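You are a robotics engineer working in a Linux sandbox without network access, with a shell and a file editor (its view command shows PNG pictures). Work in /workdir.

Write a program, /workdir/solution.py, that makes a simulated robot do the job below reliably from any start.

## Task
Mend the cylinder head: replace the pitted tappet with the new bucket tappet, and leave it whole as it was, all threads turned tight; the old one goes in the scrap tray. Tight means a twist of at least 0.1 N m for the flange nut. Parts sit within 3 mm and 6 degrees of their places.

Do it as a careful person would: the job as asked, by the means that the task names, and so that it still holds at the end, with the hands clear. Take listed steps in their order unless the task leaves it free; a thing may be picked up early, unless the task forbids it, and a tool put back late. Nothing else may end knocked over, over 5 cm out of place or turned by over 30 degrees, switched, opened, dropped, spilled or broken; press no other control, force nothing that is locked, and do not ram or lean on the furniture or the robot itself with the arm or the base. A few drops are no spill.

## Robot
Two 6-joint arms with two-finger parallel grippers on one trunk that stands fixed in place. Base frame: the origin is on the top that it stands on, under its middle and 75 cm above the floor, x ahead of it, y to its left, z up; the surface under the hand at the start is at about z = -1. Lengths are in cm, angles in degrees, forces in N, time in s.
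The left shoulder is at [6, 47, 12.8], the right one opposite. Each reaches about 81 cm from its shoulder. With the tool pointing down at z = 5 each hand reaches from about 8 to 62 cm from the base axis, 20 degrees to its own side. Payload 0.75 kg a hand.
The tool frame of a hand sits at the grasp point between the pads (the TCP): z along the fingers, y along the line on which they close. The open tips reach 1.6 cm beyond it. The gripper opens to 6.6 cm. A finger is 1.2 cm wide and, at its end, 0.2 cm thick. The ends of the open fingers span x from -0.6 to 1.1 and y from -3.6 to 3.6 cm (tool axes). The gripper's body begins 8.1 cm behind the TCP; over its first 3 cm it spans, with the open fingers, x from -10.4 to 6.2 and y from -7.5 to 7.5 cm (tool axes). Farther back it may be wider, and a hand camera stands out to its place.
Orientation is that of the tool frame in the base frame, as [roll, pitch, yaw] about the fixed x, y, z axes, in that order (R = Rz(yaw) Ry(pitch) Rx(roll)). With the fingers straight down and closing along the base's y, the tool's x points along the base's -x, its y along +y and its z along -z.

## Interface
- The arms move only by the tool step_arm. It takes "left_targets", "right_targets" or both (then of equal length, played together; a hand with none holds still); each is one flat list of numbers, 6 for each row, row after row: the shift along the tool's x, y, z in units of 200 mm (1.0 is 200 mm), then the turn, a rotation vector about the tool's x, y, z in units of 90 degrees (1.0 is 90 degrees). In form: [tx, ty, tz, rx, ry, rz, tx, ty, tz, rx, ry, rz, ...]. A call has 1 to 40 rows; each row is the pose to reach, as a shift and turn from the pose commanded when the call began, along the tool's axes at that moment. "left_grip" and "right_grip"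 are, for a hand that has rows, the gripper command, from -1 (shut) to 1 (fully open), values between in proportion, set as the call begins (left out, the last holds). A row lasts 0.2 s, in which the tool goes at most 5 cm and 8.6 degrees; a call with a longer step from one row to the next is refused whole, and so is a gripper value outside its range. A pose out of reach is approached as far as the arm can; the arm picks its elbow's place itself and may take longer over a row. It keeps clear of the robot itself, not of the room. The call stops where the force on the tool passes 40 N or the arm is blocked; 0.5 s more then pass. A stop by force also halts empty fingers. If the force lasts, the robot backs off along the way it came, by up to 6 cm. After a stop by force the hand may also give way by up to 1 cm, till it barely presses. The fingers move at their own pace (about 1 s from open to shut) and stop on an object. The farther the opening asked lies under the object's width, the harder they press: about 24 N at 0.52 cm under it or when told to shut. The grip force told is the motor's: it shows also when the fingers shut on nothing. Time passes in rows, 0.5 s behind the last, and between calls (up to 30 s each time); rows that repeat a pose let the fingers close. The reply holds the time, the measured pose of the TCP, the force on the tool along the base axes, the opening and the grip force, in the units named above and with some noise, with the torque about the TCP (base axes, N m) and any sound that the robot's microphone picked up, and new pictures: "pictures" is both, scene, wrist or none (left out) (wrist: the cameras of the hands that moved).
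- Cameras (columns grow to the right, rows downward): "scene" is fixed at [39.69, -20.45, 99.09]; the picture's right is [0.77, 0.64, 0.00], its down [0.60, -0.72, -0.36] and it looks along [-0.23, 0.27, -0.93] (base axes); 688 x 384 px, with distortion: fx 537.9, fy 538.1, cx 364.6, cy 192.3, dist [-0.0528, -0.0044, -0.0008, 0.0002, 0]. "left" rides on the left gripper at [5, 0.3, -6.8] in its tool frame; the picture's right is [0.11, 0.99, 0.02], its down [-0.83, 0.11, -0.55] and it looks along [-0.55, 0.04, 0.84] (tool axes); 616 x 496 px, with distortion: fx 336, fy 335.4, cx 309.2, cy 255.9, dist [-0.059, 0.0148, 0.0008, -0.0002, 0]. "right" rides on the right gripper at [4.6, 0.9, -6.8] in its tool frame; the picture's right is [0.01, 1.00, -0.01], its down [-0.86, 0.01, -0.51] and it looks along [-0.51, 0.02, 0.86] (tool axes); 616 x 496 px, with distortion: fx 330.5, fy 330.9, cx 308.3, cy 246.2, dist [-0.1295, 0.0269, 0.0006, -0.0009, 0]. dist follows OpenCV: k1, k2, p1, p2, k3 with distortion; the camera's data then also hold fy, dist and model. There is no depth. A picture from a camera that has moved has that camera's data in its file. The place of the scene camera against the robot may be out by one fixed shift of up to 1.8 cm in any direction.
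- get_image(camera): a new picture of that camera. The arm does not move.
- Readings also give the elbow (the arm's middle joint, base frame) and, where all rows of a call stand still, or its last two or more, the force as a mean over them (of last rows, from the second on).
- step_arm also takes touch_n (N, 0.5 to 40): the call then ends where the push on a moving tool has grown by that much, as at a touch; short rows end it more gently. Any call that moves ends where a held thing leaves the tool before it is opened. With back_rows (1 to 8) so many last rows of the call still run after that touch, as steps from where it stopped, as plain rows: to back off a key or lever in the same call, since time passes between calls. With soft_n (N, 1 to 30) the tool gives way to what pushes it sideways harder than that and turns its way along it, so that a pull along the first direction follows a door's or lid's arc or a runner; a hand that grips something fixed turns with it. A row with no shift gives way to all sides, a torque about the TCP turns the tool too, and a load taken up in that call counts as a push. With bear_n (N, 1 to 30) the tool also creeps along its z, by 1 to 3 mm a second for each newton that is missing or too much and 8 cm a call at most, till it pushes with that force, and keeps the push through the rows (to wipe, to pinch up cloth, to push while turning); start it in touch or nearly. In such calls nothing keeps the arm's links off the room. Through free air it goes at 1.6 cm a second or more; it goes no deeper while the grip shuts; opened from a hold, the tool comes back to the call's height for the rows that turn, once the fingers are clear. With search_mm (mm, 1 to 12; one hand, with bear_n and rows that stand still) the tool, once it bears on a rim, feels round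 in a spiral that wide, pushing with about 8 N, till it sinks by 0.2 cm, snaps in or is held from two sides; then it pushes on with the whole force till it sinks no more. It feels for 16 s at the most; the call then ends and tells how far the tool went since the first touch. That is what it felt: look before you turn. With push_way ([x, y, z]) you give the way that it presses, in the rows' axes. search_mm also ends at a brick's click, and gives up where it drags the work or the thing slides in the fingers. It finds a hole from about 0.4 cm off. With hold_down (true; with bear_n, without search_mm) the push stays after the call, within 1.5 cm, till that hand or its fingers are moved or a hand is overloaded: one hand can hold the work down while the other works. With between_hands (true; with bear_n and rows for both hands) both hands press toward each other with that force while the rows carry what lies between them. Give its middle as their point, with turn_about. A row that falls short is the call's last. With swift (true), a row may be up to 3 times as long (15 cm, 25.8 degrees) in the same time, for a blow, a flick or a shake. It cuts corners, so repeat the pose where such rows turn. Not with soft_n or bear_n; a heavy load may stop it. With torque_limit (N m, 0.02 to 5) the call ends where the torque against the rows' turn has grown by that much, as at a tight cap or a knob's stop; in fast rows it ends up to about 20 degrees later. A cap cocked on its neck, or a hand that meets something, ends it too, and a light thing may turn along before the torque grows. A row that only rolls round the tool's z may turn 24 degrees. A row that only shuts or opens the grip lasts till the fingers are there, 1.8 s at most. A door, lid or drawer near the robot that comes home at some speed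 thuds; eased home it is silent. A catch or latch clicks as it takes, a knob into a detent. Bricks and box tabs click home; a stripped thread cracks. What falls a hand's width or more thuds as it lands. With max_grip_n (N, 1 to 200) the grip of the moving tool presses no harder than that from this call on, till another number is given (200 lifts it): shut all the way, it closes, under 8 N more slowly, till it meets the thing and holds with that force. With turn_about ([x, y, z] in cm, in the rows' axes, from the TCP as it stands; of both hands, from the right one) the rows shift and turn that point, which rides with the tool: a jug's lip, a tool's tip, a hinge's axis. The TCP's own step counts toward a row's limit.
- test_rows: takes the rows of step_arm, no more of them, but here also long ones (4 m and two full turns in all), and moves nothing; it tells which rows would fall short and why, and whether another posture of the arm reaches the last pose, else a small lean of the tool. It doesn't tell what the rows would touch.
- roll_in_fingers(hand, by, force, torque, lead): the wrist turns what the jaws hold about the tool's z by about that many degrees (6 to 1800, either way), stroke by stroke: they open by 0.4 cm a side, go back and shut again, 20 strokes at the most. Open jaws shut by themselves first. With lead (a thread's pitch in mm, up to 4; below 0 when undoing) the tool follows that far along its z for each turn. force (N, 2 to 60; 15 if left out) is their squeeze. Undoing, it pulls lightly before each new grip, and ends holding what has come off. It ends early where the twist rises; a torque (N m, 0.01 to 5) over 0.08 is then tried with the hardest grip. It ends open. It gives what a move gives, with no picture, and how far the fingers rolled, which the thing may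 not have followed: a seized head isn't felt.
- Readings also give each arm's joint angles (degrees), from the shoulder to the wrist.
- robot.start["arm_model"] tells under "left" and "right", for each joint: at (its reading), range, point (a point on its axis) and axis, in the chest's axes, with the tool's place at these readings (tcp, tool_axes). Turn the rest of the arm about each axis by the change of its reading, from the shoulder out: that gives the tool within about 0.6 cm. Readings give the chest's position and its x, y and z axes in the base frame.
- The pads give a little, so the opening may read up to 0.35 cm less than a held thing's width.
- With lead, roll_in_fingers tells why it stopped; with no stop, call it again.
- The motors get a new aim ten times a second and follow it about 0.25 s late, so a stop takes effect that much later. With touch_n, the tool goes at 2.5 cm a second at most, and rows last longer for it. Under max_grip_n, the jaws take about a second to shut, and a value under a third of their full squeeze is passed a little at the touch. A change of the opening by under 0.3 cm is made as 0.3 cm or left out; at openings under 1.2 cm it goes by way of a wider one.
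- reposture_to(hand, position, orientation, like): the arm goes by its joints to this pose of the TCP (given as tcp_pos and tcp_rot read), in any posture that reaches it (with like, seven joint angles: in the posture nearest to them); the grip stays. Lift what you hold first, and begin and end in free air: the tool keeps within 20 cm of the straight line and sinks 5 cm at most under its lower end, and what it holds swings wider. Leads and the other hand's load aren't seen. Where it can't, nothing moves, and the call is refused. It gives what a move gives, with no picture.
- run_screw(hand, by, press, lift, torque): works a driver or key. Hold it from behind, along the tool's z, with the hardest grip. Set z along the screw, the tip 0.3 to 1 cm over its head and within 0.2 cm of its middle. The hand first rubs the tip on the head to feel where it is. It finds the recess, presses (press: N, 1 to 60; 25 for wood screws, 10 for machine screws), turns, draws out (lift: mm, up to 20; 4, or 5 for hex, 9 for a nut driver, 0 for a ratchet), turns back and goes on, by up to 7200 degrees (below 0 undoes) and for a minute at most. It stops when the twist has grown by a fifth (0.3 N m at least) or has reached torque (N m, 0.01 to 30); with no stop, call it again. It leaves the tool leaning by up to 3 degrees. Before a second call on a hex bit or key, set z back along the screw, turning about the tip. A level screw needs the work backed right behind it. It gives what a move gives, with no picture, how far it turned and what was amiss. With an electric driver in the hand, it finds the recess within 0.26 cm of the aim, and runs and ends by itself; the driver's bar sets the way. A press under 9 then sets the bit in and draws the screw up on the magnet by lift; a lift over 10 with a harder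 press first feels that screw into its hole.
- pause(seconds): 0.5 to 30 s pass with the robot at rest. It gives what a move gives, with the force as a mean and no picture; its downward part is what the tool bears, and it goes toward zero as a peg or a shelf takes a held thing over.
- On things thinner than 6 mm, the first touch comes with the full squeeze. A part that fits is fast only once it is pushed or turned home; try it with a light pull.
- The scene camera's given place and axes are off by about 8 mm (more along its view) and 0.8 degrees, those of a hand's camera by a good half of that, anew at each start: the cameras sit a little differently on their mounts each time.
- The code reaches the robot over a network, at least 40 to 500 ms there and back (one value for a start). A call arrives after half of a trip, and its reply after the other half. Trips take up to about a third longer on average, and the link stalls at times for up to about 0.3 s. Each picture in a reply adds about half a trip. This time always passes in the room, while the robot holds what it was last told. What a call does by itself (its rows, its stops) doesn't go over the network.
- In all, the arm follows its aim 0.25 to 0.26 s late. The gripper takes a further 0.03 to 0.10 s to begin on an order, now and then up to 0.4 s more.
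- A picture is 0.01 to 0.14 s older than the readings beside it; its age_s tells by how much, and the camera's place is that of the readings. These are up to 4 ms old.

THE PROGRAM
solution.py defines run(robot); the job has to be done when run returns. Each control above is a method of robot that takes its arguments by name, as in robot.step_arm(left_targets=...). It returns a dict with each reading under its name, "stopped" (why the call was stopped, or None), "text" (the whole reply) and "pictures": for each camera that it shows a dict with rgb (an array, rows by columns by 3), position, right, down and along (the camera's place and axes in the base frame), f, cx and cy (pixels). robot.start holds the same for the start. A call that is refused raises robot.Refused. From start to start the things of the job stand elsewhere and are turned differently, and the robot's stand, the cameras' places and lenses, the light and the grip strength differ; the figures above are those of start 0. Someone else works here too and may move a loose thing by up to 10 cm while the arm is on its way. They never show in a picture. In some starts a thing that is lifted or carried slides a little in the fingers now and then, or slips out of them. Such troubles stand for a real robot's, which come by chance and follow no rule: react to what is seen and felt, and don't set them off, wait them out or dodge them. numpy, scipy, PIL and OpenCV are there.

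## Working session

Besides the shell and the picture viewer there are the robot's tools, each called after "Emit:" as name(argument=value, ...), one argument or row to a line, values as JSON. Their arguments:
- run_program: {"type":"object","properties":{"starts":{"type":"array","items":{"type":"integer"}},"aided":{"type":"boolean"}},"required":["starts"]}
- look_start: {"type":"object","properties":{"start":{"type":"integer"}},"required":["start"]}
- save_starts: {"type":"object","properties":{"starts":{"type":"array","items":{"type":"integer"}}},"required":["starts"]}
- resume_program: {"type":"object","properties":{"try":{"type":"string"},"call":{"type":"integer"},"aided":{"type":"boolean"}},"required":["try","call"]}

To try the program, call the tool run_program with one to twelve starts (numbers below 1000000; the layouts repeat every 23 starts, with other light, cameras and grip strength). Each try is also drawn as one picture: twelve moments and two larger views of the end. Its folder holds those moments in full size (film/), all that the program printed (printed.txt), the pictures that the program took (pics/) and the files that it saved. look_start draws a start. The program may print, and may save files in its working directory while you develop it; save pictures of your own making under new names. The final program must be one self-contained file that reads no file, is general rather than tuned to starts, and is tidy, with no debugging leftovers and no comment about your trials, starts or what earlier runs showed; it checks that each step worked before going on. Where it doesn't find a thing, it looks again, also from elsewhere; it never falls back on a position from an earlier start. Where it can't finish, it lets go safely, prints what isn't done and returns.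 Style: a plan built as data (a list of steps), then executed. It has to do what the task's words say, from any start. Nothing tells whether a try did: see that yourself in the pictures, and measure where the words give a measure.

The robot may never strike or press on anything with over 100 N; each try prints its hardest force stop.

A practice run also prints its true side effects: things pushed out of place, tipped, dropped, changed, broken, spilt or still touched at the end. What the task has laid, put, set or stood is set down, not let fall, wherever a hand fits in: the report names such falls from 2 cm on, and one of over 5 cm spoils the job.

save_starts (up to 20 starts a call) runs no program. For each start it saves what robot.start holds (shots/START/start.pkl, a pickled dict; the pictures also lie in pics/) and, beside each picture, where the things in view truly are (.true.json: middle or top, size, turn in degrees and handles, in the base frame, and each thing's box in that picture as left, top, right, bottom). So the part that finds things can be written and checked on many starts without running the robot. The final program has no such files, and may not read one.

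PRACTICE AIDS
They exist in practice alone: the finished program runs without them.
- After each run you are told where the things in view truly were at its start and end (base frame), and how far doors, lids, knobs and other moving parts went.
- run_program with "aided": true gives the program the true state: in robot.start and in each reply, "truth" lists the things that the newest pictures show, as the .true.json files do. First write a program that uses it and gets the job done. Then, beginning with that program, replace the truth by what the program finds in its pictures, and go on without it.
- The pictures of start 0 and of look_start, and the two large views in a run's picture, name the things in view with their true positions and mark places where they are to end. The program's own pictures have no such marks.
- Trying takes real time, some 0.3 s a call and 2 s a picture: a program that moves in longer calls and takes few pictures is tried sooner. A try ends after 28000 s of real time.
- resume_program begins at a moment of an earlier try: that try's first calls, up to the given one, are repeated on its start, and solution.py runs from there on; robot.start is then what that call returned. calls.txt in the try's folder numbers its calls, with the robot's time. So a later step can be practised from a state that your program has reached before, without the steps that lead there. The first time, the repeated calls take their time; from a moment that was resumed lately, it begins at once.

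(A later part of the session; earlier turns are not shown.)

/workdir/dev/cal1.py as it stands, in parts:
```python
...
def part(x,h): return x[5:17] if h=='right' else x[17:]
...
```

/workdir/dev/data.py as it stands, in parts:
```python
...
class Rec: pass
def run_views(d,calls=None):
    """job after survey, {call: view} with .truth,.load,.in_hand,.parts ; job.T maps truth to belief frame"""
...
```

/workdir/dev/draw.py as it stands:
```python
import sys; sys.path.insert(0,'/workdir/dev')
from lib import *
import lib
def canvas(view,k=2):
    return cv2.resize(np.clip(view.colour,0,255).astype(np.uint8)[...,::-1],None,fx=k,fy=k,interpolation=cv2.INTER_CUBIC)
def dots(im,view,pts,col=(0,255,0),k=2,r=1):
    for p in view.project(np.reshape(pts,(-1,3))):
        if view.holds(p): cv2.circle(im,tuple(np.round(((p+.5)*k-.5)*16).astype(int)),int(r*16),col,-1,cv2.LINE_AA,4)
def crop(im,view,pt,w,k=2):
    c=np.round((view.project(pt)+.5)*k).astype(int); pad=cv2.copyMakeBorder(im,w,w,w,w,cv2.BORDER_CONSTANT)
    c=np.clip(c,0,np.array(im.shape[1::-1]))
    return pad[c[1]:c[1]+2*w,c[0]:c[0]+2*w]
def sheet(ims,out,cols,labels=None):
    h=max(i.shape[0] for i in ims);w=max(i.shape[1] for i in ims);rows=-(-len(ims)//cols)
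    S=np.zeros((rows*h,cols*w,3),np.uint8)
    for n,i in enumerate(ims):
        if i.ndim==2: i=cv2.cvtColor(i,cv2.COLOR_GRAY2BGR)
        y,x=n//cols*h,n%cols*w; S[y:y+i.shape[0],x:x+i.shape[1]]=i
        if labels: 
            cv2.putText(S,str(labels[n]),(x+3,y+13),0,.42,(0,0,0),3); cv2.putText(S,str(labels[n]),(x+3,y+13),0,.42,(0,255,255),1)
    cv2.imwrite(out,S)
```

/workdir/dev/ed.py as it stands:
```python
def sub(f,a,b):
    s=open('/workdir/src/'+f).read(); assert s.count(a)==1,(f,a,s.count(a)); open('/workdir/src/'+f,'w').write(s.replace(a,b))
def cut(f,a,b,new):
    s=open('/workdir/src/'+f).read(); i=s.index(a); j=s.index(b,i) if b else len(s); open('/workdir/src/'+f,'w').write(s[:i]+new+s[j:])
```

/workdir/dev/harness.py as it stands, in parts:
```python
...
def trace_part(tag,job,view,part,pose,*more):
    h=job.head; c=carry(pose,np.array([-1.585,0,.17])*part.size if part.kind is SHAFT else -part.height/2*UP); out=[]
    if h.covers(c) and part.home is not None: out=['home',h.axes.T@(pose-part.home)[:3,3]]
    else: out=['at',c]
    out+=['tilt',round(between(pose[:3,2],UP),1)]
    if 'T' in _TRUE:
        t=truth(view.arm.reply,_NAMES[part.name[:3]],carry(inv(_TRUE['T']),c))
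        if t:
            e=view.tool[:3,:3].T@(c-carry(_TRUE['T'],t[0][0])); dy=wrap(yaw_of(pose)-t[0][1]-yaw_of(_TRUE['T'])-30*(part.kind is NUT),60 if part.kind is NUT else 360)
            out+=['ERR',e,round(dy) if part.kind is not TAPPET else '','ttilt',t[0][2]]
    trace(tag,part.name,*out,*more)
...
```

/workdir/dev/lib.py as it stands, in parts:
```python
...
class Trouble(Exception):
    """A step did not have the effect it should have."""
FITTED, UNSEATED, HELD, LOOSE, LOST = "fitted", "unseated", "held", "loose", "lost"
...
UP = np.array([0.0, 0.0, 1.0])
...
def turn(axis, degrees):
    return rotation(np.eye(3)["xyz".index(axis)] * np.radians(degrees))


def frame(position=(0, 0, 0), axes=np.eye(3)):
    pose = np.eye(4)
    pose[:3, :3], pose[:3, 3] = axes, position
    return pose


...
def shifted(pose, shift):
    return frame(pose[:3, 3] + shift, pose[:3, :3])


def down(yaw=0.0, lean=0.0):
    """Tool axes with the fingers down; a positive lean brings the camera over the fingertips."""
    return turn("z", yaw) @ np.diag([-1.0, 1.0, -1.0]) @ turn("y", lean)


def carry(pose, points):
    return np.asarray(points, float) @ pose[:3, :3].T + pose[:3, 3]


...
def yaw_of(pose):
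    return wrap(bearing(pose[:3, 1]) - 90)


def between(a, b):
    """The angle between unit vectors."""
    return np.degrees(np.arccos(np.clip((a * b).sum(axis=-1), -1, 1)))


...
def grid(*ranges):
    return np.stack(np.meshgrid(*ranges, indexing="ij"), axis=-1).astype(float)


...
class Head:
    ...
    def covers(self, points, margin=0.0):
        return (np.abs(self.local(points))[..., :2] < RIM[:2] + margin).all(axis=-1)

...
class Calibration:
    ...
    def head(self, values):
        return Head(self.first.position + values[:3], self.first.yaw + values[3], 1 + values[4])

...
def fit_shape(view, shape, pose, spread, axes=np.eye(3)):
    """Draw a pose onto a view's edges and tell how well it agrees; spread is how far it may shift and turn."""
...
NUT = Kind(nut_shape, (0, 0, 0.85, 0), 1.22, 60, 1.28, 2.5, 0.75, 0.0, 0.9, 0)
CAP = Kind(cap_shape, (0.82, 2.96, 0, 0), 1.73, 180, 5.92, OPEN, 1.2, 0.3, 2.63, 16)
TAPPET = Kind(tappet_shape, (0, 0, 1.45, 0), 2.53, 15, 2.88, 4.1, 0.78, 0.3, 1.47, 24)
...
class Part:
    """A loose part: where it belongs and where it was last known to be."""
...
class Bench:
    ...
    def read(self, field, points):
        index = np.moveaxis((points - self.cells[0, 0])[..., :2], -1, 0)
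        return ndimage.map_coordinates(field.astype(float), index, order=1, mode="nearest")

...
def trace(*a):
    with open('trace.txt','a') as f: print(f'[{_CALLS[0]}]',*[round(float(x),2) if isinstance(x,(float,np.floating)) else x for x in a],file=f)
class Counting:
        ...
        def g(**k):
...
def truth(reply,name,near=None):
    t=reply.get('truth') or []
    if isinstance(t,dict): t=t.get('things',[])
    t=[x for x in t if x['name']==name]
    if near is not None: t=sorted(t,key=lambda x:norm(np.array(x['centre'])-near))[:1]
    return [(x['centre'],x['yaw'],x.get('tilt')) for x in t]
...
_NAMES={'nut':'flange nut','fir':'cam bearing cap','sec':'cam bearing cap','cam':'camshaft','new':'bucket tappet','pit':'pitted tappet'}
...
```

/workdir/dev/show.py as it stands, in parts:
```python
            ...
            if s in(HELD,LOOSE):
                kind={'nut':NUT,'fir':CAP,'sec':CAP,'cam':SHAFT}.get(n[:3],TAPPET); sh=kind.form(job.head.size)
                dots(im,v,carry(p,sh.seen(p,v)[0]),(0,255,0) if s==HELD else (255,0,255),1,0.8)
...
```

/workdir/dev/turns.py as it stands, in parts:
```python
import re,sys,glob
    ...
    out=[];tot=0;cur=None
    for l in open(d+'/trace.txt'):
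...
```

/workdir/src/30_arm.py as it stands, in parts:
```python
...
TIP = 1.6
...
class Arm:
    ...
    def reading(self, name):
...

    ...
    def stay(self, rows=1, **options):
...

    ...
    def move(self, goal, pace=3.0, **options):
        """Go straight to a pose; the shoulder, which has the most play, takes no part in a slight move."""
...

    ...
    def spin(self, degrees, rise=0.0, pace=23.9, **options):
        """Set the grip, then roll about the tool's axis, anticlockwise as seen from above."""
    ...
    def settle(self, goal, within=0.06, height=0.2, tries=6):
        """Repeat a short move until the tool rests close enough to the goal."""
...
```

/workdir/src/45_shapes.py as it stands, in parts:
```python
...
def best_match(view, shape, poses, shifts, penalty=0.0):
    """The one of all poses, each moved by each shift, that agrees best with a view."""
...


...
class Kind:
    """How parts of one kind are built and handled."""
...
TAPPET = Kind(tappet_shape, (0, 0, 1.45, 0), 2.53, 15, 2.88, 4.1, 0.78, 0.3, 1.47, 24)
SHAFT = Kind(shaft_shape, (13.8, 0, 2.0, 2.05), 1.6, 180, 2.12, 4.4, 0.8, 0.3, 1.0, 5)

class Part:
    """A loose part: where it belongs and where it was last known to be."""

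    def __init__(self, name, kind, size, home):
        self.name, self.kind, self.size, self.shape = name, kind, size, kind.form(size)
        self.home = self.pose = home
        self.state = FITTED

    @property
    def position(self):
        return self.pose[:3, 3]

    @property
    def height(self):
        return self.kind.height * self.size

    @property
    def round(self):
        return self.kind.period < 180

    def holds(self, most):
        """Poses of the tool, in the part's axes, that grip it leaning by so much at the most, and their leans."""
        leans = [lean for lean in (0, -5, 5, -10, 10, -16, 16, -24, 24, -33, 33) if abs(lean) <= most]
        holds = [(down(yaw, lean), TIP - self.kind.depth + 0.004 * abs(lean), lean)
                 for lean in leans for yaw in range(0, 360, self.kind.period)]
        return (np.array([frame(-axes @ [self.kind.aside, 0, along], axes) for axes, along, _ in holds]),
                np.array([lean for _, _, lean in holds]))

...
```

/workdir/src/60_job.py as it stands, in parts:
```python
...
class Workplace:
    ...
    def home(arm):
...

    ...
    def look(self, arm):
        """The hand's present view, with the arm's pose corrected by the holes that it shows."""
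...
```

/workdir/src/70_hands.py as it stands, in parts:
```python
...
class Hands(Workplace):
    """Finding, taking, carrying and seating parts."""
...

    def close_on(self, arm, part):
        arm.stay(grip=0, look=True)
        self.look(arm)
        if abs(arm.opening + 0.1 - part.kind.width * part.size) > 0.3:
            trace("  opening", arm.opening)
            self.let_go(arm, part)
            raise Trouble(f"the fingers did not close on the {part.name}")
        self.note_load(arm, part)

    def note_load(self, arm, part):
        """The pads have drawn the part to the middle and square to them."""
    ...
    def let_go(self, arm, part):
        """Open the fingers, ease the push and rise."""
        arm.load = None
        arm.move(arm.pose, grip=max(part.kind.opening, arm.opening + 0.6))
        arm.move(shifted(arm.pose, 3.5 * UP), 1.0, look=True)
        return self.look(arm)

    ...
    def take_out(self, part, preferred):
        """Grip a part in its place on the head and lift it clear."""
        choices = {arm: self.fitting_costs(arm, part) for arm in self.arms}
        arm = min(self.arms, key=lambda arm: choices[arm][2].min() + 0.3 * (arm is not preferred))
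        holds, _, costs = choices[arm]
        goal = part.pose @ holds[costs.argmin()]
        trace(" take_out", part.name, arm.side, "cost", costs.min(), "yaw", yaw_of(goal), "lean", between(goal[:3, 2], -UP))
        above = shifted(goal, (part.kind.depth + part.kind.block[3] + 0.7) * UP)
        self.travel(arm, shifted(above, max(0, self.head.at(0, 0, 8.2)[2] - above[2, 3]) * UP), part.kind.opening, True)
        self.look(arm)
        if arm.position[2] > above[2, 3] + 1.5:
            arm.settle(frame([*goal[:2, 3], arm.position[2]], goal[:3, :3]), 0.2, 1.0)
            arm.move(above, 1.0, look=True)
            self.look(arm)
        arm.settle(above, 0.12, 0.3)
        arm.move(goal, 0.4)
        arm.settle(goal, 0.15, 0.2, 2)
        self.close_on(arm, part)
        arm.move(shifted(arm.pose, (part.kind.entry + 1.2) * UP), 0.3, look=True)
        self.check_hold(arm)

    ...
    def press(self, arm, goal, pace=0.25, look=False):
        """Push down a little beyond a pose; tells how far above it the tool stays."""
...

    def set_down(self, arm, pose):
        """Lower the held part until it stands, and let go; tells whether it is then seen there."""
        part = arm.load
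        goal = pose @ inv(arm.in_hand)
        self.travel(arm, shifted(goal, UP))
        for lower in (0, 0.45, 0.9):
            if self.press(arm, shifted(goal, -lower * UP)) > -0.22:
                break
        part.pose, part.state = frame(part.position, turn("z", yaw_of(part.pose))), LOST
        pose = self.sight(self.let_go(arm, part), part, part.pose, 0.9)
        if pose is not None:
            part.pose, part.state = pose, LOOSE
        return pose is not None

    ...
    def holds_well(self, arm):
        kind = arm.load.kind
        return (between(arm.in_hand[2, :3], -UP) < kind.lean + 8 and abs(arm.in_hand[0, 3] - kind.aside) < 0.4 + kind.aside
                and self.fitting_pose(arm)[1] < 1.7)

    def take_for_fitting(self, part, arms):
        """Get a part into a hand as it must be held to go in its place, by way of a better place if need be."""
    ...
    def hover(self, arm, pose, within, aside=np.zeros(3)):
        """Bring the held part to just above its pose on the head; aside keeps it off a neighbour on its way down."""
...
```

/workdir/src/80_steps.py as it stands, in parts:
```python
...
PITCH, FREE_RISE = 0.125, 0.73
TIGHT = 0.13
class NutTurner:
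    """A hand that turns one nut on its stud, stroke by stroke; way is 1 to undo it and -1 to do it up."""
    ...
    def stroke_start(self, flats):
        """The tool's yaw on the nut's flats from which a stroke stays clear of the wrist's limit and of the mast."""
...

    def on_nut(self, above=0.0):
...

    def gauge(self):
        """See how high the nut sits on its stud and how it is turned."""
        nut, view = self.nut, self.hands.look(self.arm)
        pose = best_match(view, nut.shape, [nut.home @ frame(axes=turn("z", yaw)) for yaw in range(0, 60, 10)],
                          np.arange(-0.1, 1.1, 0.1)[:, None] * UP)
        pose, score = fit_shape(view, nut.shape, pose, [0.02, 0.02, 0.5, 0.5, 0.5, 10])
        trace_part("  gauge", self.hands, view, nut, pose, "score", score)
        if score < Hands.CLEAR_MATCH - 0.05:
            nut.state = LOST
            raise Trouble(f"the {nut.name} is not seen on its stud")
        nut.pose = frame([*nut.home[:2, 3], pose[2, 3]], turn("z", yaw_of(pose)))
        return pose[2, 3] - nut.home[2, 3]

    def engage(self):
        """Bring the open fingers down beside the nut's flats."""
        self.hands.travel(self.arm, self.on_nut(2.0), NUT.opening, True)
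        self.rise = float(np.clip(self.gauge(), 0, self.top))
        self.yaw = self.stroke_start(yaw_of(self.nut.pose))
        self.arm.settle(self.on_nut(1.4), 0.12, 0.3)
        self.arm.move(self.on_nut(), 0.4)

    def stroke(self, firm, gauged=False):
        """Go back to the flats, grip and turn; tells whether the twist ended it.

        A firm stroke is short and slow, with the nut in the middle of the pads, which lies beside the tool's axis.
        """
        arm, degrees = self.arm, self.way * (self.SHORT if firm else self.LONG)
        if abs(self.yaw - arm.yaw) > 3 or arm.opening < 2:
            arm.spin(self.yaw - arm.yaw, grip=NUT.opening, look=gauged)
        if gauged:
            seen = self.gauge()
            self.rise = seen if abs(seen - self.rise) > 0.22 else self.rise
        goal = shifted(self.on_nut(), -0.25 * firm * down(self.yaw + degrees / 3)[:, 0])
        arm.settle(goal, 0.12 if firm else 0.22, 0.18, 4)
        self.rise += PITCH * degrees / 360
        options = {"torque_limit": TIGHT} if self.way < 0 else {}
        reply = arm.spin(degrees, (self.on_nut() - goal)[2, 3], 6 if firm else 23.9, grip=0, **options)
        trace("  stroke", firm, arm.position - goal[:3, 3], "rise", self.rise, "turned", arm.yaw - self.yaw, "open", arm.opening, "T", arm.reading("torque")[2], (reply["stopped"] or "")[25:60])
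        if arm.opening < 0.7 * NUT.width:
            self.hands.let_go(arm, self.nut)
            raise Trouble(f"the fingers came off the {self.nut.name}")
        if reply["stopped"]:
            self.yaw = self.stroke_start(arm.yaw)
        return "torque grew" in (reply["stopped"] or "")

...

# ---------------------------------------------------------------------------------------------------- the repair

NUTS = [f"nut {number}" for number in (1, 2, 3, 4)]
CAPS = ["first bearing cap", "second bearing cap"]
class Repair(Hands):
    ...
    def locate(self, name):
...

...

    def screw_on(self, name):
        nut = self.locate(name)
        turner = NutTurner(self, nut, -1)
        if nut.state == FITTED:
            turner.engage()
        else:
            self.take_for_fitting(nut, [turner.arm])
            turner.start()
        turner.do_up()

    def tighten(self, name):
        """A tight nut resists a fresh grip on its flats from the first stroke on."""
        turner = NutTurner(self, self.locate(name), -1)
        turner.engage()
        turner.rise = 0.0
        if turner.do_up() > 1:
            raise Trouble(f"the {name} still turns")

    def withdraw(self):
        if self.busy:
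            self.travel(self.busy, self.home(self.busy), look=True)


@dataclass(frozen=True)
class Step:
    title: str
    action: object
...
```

```bash
cd /workdir/dev; cat > t7.py <<'E'
from data import *
import re
from multiprocessing import Pool
def one(k):
    d=f'021_start{k}'; L=open(f'/workdir/runs/{d}/trace.txt').read().split('\n'); jobs=[]; cur=None
    for l in L:
        m=re.match(r'\[(\d+)\]\s+(fetch|sight|hold) (nut \d|new tappet|\w+ bearing cap)',l)
        if not m: continue
        c=int(m[1])
        if m[2]=='fetch': cur=dict(name=m[3],s=[],h=[]); jobs.append(cur)
        elif cur and cur['name']==m[3]: cur['s' if m[2]=='sight' else 'h'].append(c)
    jobs=[j for j in jobs if len(j['h'])>=3 and len(j['s'])>=2]
    job,V=run_views(d,[c for j in jobs for c in j['s']+j['h']]); out=[]
    for j in jobs:
        n=j['name']; kind={'nut':NUT,'fir':CAP,'sec':CAP}.get(n[:3],TAPPET); part=Part(n,kind,job.head.size,None)
        ih=[]
        for c in j['h'][1:3]:
            v=V[c]
            if not job.head.covers(v.tool[:3,3]): continue
            t=truth(v.reply,lib._NAMES[n[:3]],carry(inv(job.T),v.tool[:3,3]))
            if t: ih.append(carry(inv(v.tool),carry(job.T,t[0][0])))
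        if not ih: continue
        true=carry(V[j['h'][0]].tool,np.mean(ih,0)); v=V[j['s'][1]]; v.head=job.head; near=V[j['h'][0]].parts[n][0]
        row=[np.mean(ih,0)[0]-kind.aside]
        for sz in(.05,.15,.4):
            p=V[j['s'][0]].parts[n][0].copy(); p[:2]=near[:2]
            for c in j['s'][:2]:
                V[c].head=job.head; p,s=fit_shape(V[c],part.shape,p,[1,1,sz,.01,.01,10])
            e=v.tool[:3,:3].T@(carry(p,-part.height/2*UP)-true); row+=[e[0],e[2]]
        out.append(({NUT:0,CAP:1,TAPPET:2}[kind],*row))
    return out
R=np.array(sum(Pool(6).map(one,range(12)),[]))
for k in range(3): r=R[R[:,0]==k][:,1:]; print(k,len(r),'mean',r.mean(0),'sd',r.std(0),'max',abs(r).max(0))
E
python3 t7.py; nproc
```

```text
0 35 mean [-0.01  0.01  0.04  0.01  0.04  0.01  0.04] sd [0.07 0.04 0.05 0.04 0.06 0.04 0.06] max [0.15 0.1  0.18 0.1  0.16 0.11 0.15]
1 16 mean [-0.01  0.   -0.    0.   -0.    0.   -0.  ] sd [0.07 0.03 0.04 0.03 0.04 0.03 0.04] max [0.13 0.06 0.12 0.06 0.11 0.06 0.11]
2 10 mean [-0.03  0.05 -0.04  0.05 -0.04  0.08 -0.08] sd [0.24 0.04 0.06 0.05 0.06 0.1  0.15] max [0.46 0.12 0.2  0.11 0.18 0.31 0.47]
2
```

```bash
cd /workdir; cp -r src src_v2
cd dev; cat > e1.py <<'E'
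from ed import *
# ---- shaft holds lean about the shaft's own axis
sub('45_shapes.py','''SHAFT = Kind(shaft_shape, (13.8, 0, 2.0, 2.05), 1.6, 180, 2.12, 4.4, 0.8, 0.3, 1.0, 5)''',
 '''SHAFT = Kind(shaft_shape, (13.8, 0, 2.0, 2.05), 1.6, 180, 2.12, 4.4, 1.0, 0.2, 1.0, 16)''')
sub('45_shapes.py','''        holds = [(down(yaw, lean), TIP - self.kind.depth + 0.004 * abs(lean), lean)
''','''        hinge = "x" if self.kind is SHAFT else "y"
        holds = [(down(yaw) @ turn(hinge, lean), TIP - self.kind.depth + 0.004 * abs(lean), lean)
''')
sub('70_hands.py','''    def close_on(self, arm, part):
        arm.stay(grip=0, look=True)
''','''    def close_on(self, arm, part, goal):
        """Lower the fingers and shut them; on the camshaft, right beside a lobe, which keeps its heavy end up."""
        arm.move(goal, 0.4)
        arm.settle(goal, 0.13, 0.18, 3)
        if part.kind is SHAFT:
            arm.stay(grip=SHAFT.width * part.size + 0.3)
            arm.settle(shifted(goal, 0.18 * part.pose[:3, 0]), 0.08, 0.2, 3)
        arm.stay(grip=0, look=True)
''')
sub('70_hands.py','''        arm.move(goal, 0.4)
        arm.settle(goal, 0.15, 0.2, 2)
        self.close_on(arm, part)
''','''        self.close_on(arm, part, goal)
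''')
sub('70_hands.py','''        arm.move(goal, 0.4)
        arm.settle(goal, 0.12, 0.17, 3)
        self.close_on(arm, part)
''','''        self.close_on(arm, part, goal)
''')
sub('70_hands.py','''        """Open the fingers, ease the push and rise."""
        arm.load = None
        arm.move(arm.pose, grip=max(part.kind.opening, arm.opening + 0.6))
''','''        """Ease the push, open the fingers and rise."""
        arm.load = None
        arm.move(arm.pose)
        arm.stay(grip=max(part.kind.opening, arm.opening + 0.6))
''')
sub('70_hands.py','''        for lower in (0, 0.45, 0.9):
            if self.press(arm, shifted(goal, -lower * UP)) > -0.22:
                break
''','''        unloaded = arm.push
        for lower in np.arange(0, 1.3, 0.3):
            if self.press(arm, shifted(goal, -lower * UP)) > -0.22 or arm.push > max(unloaded, 5) + 8:
                break
''')
sub('30_arm.py','''    @property
    def keeps_aim(self):''','''    @property
    def push(self):
        return self.reading("contact_force")[2]

    @property
    def keeps_aim(self):''')
sub('70_hands.py','''between(arm.in_hand[2, :3], -UP) < kind.lean + 8 and''','''between(arm.in_hand[2, :3], -UP) < kind.lean + 9 and''')
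# ---- nuts
cut('80_steps.py','    def gauge(self):','    def engage(self):','''    def gauge(self):
        """See how high the nut sits on its stud and how it is turned."""
        nut, view = self.nut, self.hands.look(self.arm)
        shifts = grid([0], [-0.14, -0.07, 0, 0.07, 0.14], np.arange(-0.1, 1.1, 0.1)).reshape(-1, 3)
        pose = best_match(view, nut.shape, [nut.home @ frame(axes=turn("z", yaw)) for yaw in range(0, 60, 6)],
                          shifts @ turn("z", self.arm.yaw).T)
        pose, score = fit_shape(view, nut.shape, pose, [0.02, 0.1, 0.5, 0.5, 0.5, 10], turn("z", self.arm.yaw))
        trace_part("  gauge", self.hands, view, nut, pose, "score", score)
        if score < Hands.CLEAR_MATCH - 0.05:
            nut.state = LOST
            raise Trouble(f"the {nut.name} is not seen on its stud")
        nut.pose = frame([*nut.home[:2, 3], pose[2, 3]], turn("z", yaw_of(pose)))
        return pose[2, 3] - nut.home[2, 3]

''')
cut('80_steps.py','    def stroke(self, firm','''

# ---------------------------------------------------------------------------------------------------- the repair''','''    def check_grip(self):
        if self.arm.opening < 0.7 * NUT.width:
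            self.hands.let_go(self.arm, self.nut)
            raise Trouble(f"the fingers came off the {self.nut.name}")

    def stroke(self, firm):
        """Go back to the flats, grip and turn; tells whether the twist ended it.

        A firm stroke is short and slow, with the nut in the middle of the pads, which lies beside the tool's axis.
        """
        arm, degrees = self.arm, self.way * (self.SHORT if firm else self.LONG)
        if abs(self.yaw - arm.yaw) > 3 or arm.opening < 2:
            arm.spin(self.yaw - arm.yaw, grip=NUT.opening)
        goal = shifted(self.on_nut(), -0.25 * firm * down(self.yaw + degrees / 3)[:, 0])
        arm.settle(goal, 0.13 if firm else 0.22, 0.18, 4)
        self.rise += PITCH * degrees / 360
        options = {"torque_limit": TIGHT} if self.way < 0 else {}
        reply = arm.spin(degrees, (self.on_nut() - goal)[2, 3], 6 if firm else 23.9, grip=0, **options)
        trace("  stroke", firm, arm.position - goal[:3, 3], "rise", self.rise, "turned", arm.yaw - self.yaw, "open", arm.opening, "T", arm.reading("torque")[2], (reply["stopped"] or "")[25:60])
        self.check_grip()
        if reply["stopped"]:
            self.yaw = self.stroke_start(arm.yaw)
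        return "torque grew" in (reply["stopped"] or "")

    def comes_off(self):
        """Pull lightly, a little at a time; tells whether the nut follows till it is clear of its stud."""
        arm, held = self.arm, self.arm.pose
        while arm.position[2] < held[2, 3] + 1.0:
            before = arm.position[2]
            arm.move(frame([*held[:2, 3], before + 0.55], held[:3, :3]), 0.3, pressing=True)
            trace("  lift test", arm.position[2] - held[2, 3], self.rise, arm.push)
            self.check_grip()
            if arm.position[2] < before + 0.17:
                arm.move(held)
                return False
        return True

    def undo(self):
        arm, nut = self.arm, self.nut
        self.engage()
        for count in range(30):
            self.stroke(firm=count == 0)
            held = arm.pose
            if self.rise > self.top - 0.06 and self.comes_off():
                nut.pose = arm.pose @ inv(held) @ frame(nut.home[:3, 3] + self.top * UP, turn("z", yaw_of(held)))
                self.hands.note_load(arm, nut)
                return
        self.hands.let_go(arm, nut)
        raise Trouble(f"the {nut.name} does not come off")

    def start(self):
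        """Set the held nut on its stud and turn it, till a pull shows that the thread has taken it."""
        arm, nut = self.arm, self.nut
        for _ in range(4):
            pose = nut.home @ frame(axes=turn("z", self.yaw - yaw_of(nut.home @ inv(arm.in_hand))))
            self.hands.hover(arm, pose, 0.07)
            self.hands.press(arm, shifted(pose @ inv(arm.in_hand), (self.top + 0.25) * UP), 0.15)
            arm.spin(-self.LONG, -PITCH * self.LONG / 360, 12)
            if not self.comes_off():
                arm.load, nut.pose, nut.state = None, nut.home, FITTED
                self.rise -= PITCH * self.LONG / 360
                return
        raise Trouble(f"the {nut.name} does not go onto its thread")

    def do_up(self):
        """Turn the nut until the twist rises; gives the number of strokes that this took."""
        for count in range(1, 45):
            if self.stroke(firm=self.rise < 0.15) and self.rise < 0.4:
                return count
        self.hands.let_go(self.arm, self.nut)
        raise Trouble(f"the {self.nut.name} does not get tight")

    def wring(self):
        """Go on by a degree or two at a time, till the wrist holds a twist that is well above tight."""
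        for _ in range(8):
            self.arm.spin(-1.5)
            trace("  wring", self.arm.yaw, self.arm.reading("torque")[2], self.arm.opening, self.arm.reading("contact_force"))
            self.check_grip()
            if self.arm.reading("torque")[2] > 2 * TIGHT:
                return

    def leave(self):
        self.hands.let_go(self.arm, self.nut)
        if self.gauge() > 0.22:
            raise Trouble(f"the {self.nut.name} is not down on its cap")
''')
cut('80_steps.py','    def screw_on(self, name):','    def withdraw(self):','''    def screw_on(self, name):
        """A nut that is found at the very top of its stud may not be in the thread, and is set on anew."""
        nut = self.locate(name)
        turner = NutTurner(self, nut, -1)
        if nut.state == FITTED:
            turner.engage()
            if turner.rise > turner.top - 0.15:
                NutTurner(self, nut, 1).undo()
        if nut.state != FITTED:
            self.take_for_fitting(nut, [turner.arm])
            turner.start()
        turner.do_up()
        turner.leave()

    def tighten(self, name):
        """A tight nut resists a fresh grip on its flats from the first stroke on."""
        turner = NutTurner(self, self.locate(name), -1)
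        turner.engage()
        turner.rise = 0.0
        strokes = turner.do_up()
        turner.wring()
        turner.leave()
        if strokes > 1:
            raise Trouble(f"the {name} still turns")

''')
sub('80_steps.py','''NUTS = [f"nut {number}" for number in (1, 2, 3, 4)]''','''NUTS = ["first nut", "second nut", "third nut", "fourth nut"]''')
E
python3 e1.py
sed -i "s/^_NAMES=.*/_NAMES={'nut':'flange nut','cap':'cam bearing cap','aft':'camshaft','new':'bucket tappet','pit':'pitted tappet'}\ndef _tn(n): return _NAMES[n[:3] if 'tappet' in n else n[-3:]]/; s/_NAMES\[part.name\[:3\]\]/_tn(part.name)/" harness.py
sed -i "s/kind={'nut':NUT,'fir':CAP,'sec':CAP,'cam':SHAFT}.get(n\[:3\],TAPPET)/kind=NUT if 'nut' in n else CAP if 'cap' in n else SHAFT if 'shaft' in n else TAPPET/" show.py
./build.sh; grep -n "_tn" harness.py | cut -c1-120; sed -n '/def free_place/,/def press/p' ../src/70_hands.py | grep -n "lean"
```

```text
51:def _tn(n): return _NAMES[n[:3] if 'tappet' in n else n[-3:]]
76:        t=truth(view.arm.reply,_tn(part.name),carry(inv(_TRUE['T']),c))
16:            extra += taker.chain.strain(np.array([frame(spot, down(bearing(spot - taker.base), -part.kind.lean / 2))
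```

```bash
cd /workdir/dev; cat > t8.py <<'E'
from data import *
import re
from multiprocessing import Pool
lib.trace_part=lambda *a:None
def one(k):
    d=f'021_start{k}'; G=[(int(m[1]),int(m[2]),float(m[3].split()[2]),float(m[4])) for m in re.finditer(r'\[(\d+)\]\s+gauge nut (\d) home \[(.*?)\].*score (\S+)',open(f'/workdir/runs/{d}/trace.txt').read())]
    job,V=run_views(d,[g[0] for g in G]); out=[]
    for c,n,z,s in G:
        v=V[c]; v.head=job.head; nut=job.parts[f'nut {n}']; t=NutTurner.__new__(NutTurner); t.nut=nut
        t.hands=Rec(); t.hands.look=lambda a:v; t.arm=Rec(); t.arm.yaw=yaw_of(v.tool)
        sc=[]; lib.trace_part=lambda *a:sc.append(a[-1])
        try: r=t.gauge()
        except Trouble: r=np.nan
        tr=truth(v.reply,'flange nut',carry(inv(job.T),nut.home[:3,3]))
        tz=carry(job.T,tr[0][0])[2]+nut.height/2-nut.home[2,3] if tr else np.nan
        out.append((k,c,r-tz,z-tz,sc[0],s,v.tool[2,3]-nut.home[2,3]))
    return out
R=np.array(sum(Pool(2).map(one,range(12)),[]))
print(R[(R[:,4]<.6)|(R[:,5]<.6)])
for m in (R[:,6]<2,R[:,6]>=2):
    r=R[m&(R[:,4]>.45)&np.isfinite(R[:,2])&(abs(R[:,2])<1)]; print(len(r),r[:,2:4].mean(0),r[:,2:4].std(0),abs(r[:,2:4]).max(0))
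E
python3 t8.py
```

```text
[[  0.    54.     0.02  -0.22   0.82   0.31   1.25]
 [  2.   534.    -0.06  -0.11   0.76   0.42   1.45]
 [  2.   552.    -0.04   0.14   0.72   0.31   1.18]
 [  2.   566.    -0.07  -0.11   0.8    0.48   1.  ]
 [  5.   368.      nan   3.97   0.23   0.22   3.25]
 [  7.   563.     0.2    0.25   0.68   0.57   0.9 ]
 [  8.   498.     0.13   0.2    0.77   0.4    1.09]]
195 [-0.04 -0.04] [0.07 0.08] [0.28 0.35]
146 [-0.07 -0.07] [0.07 0.07] [0.24 0.24]
```

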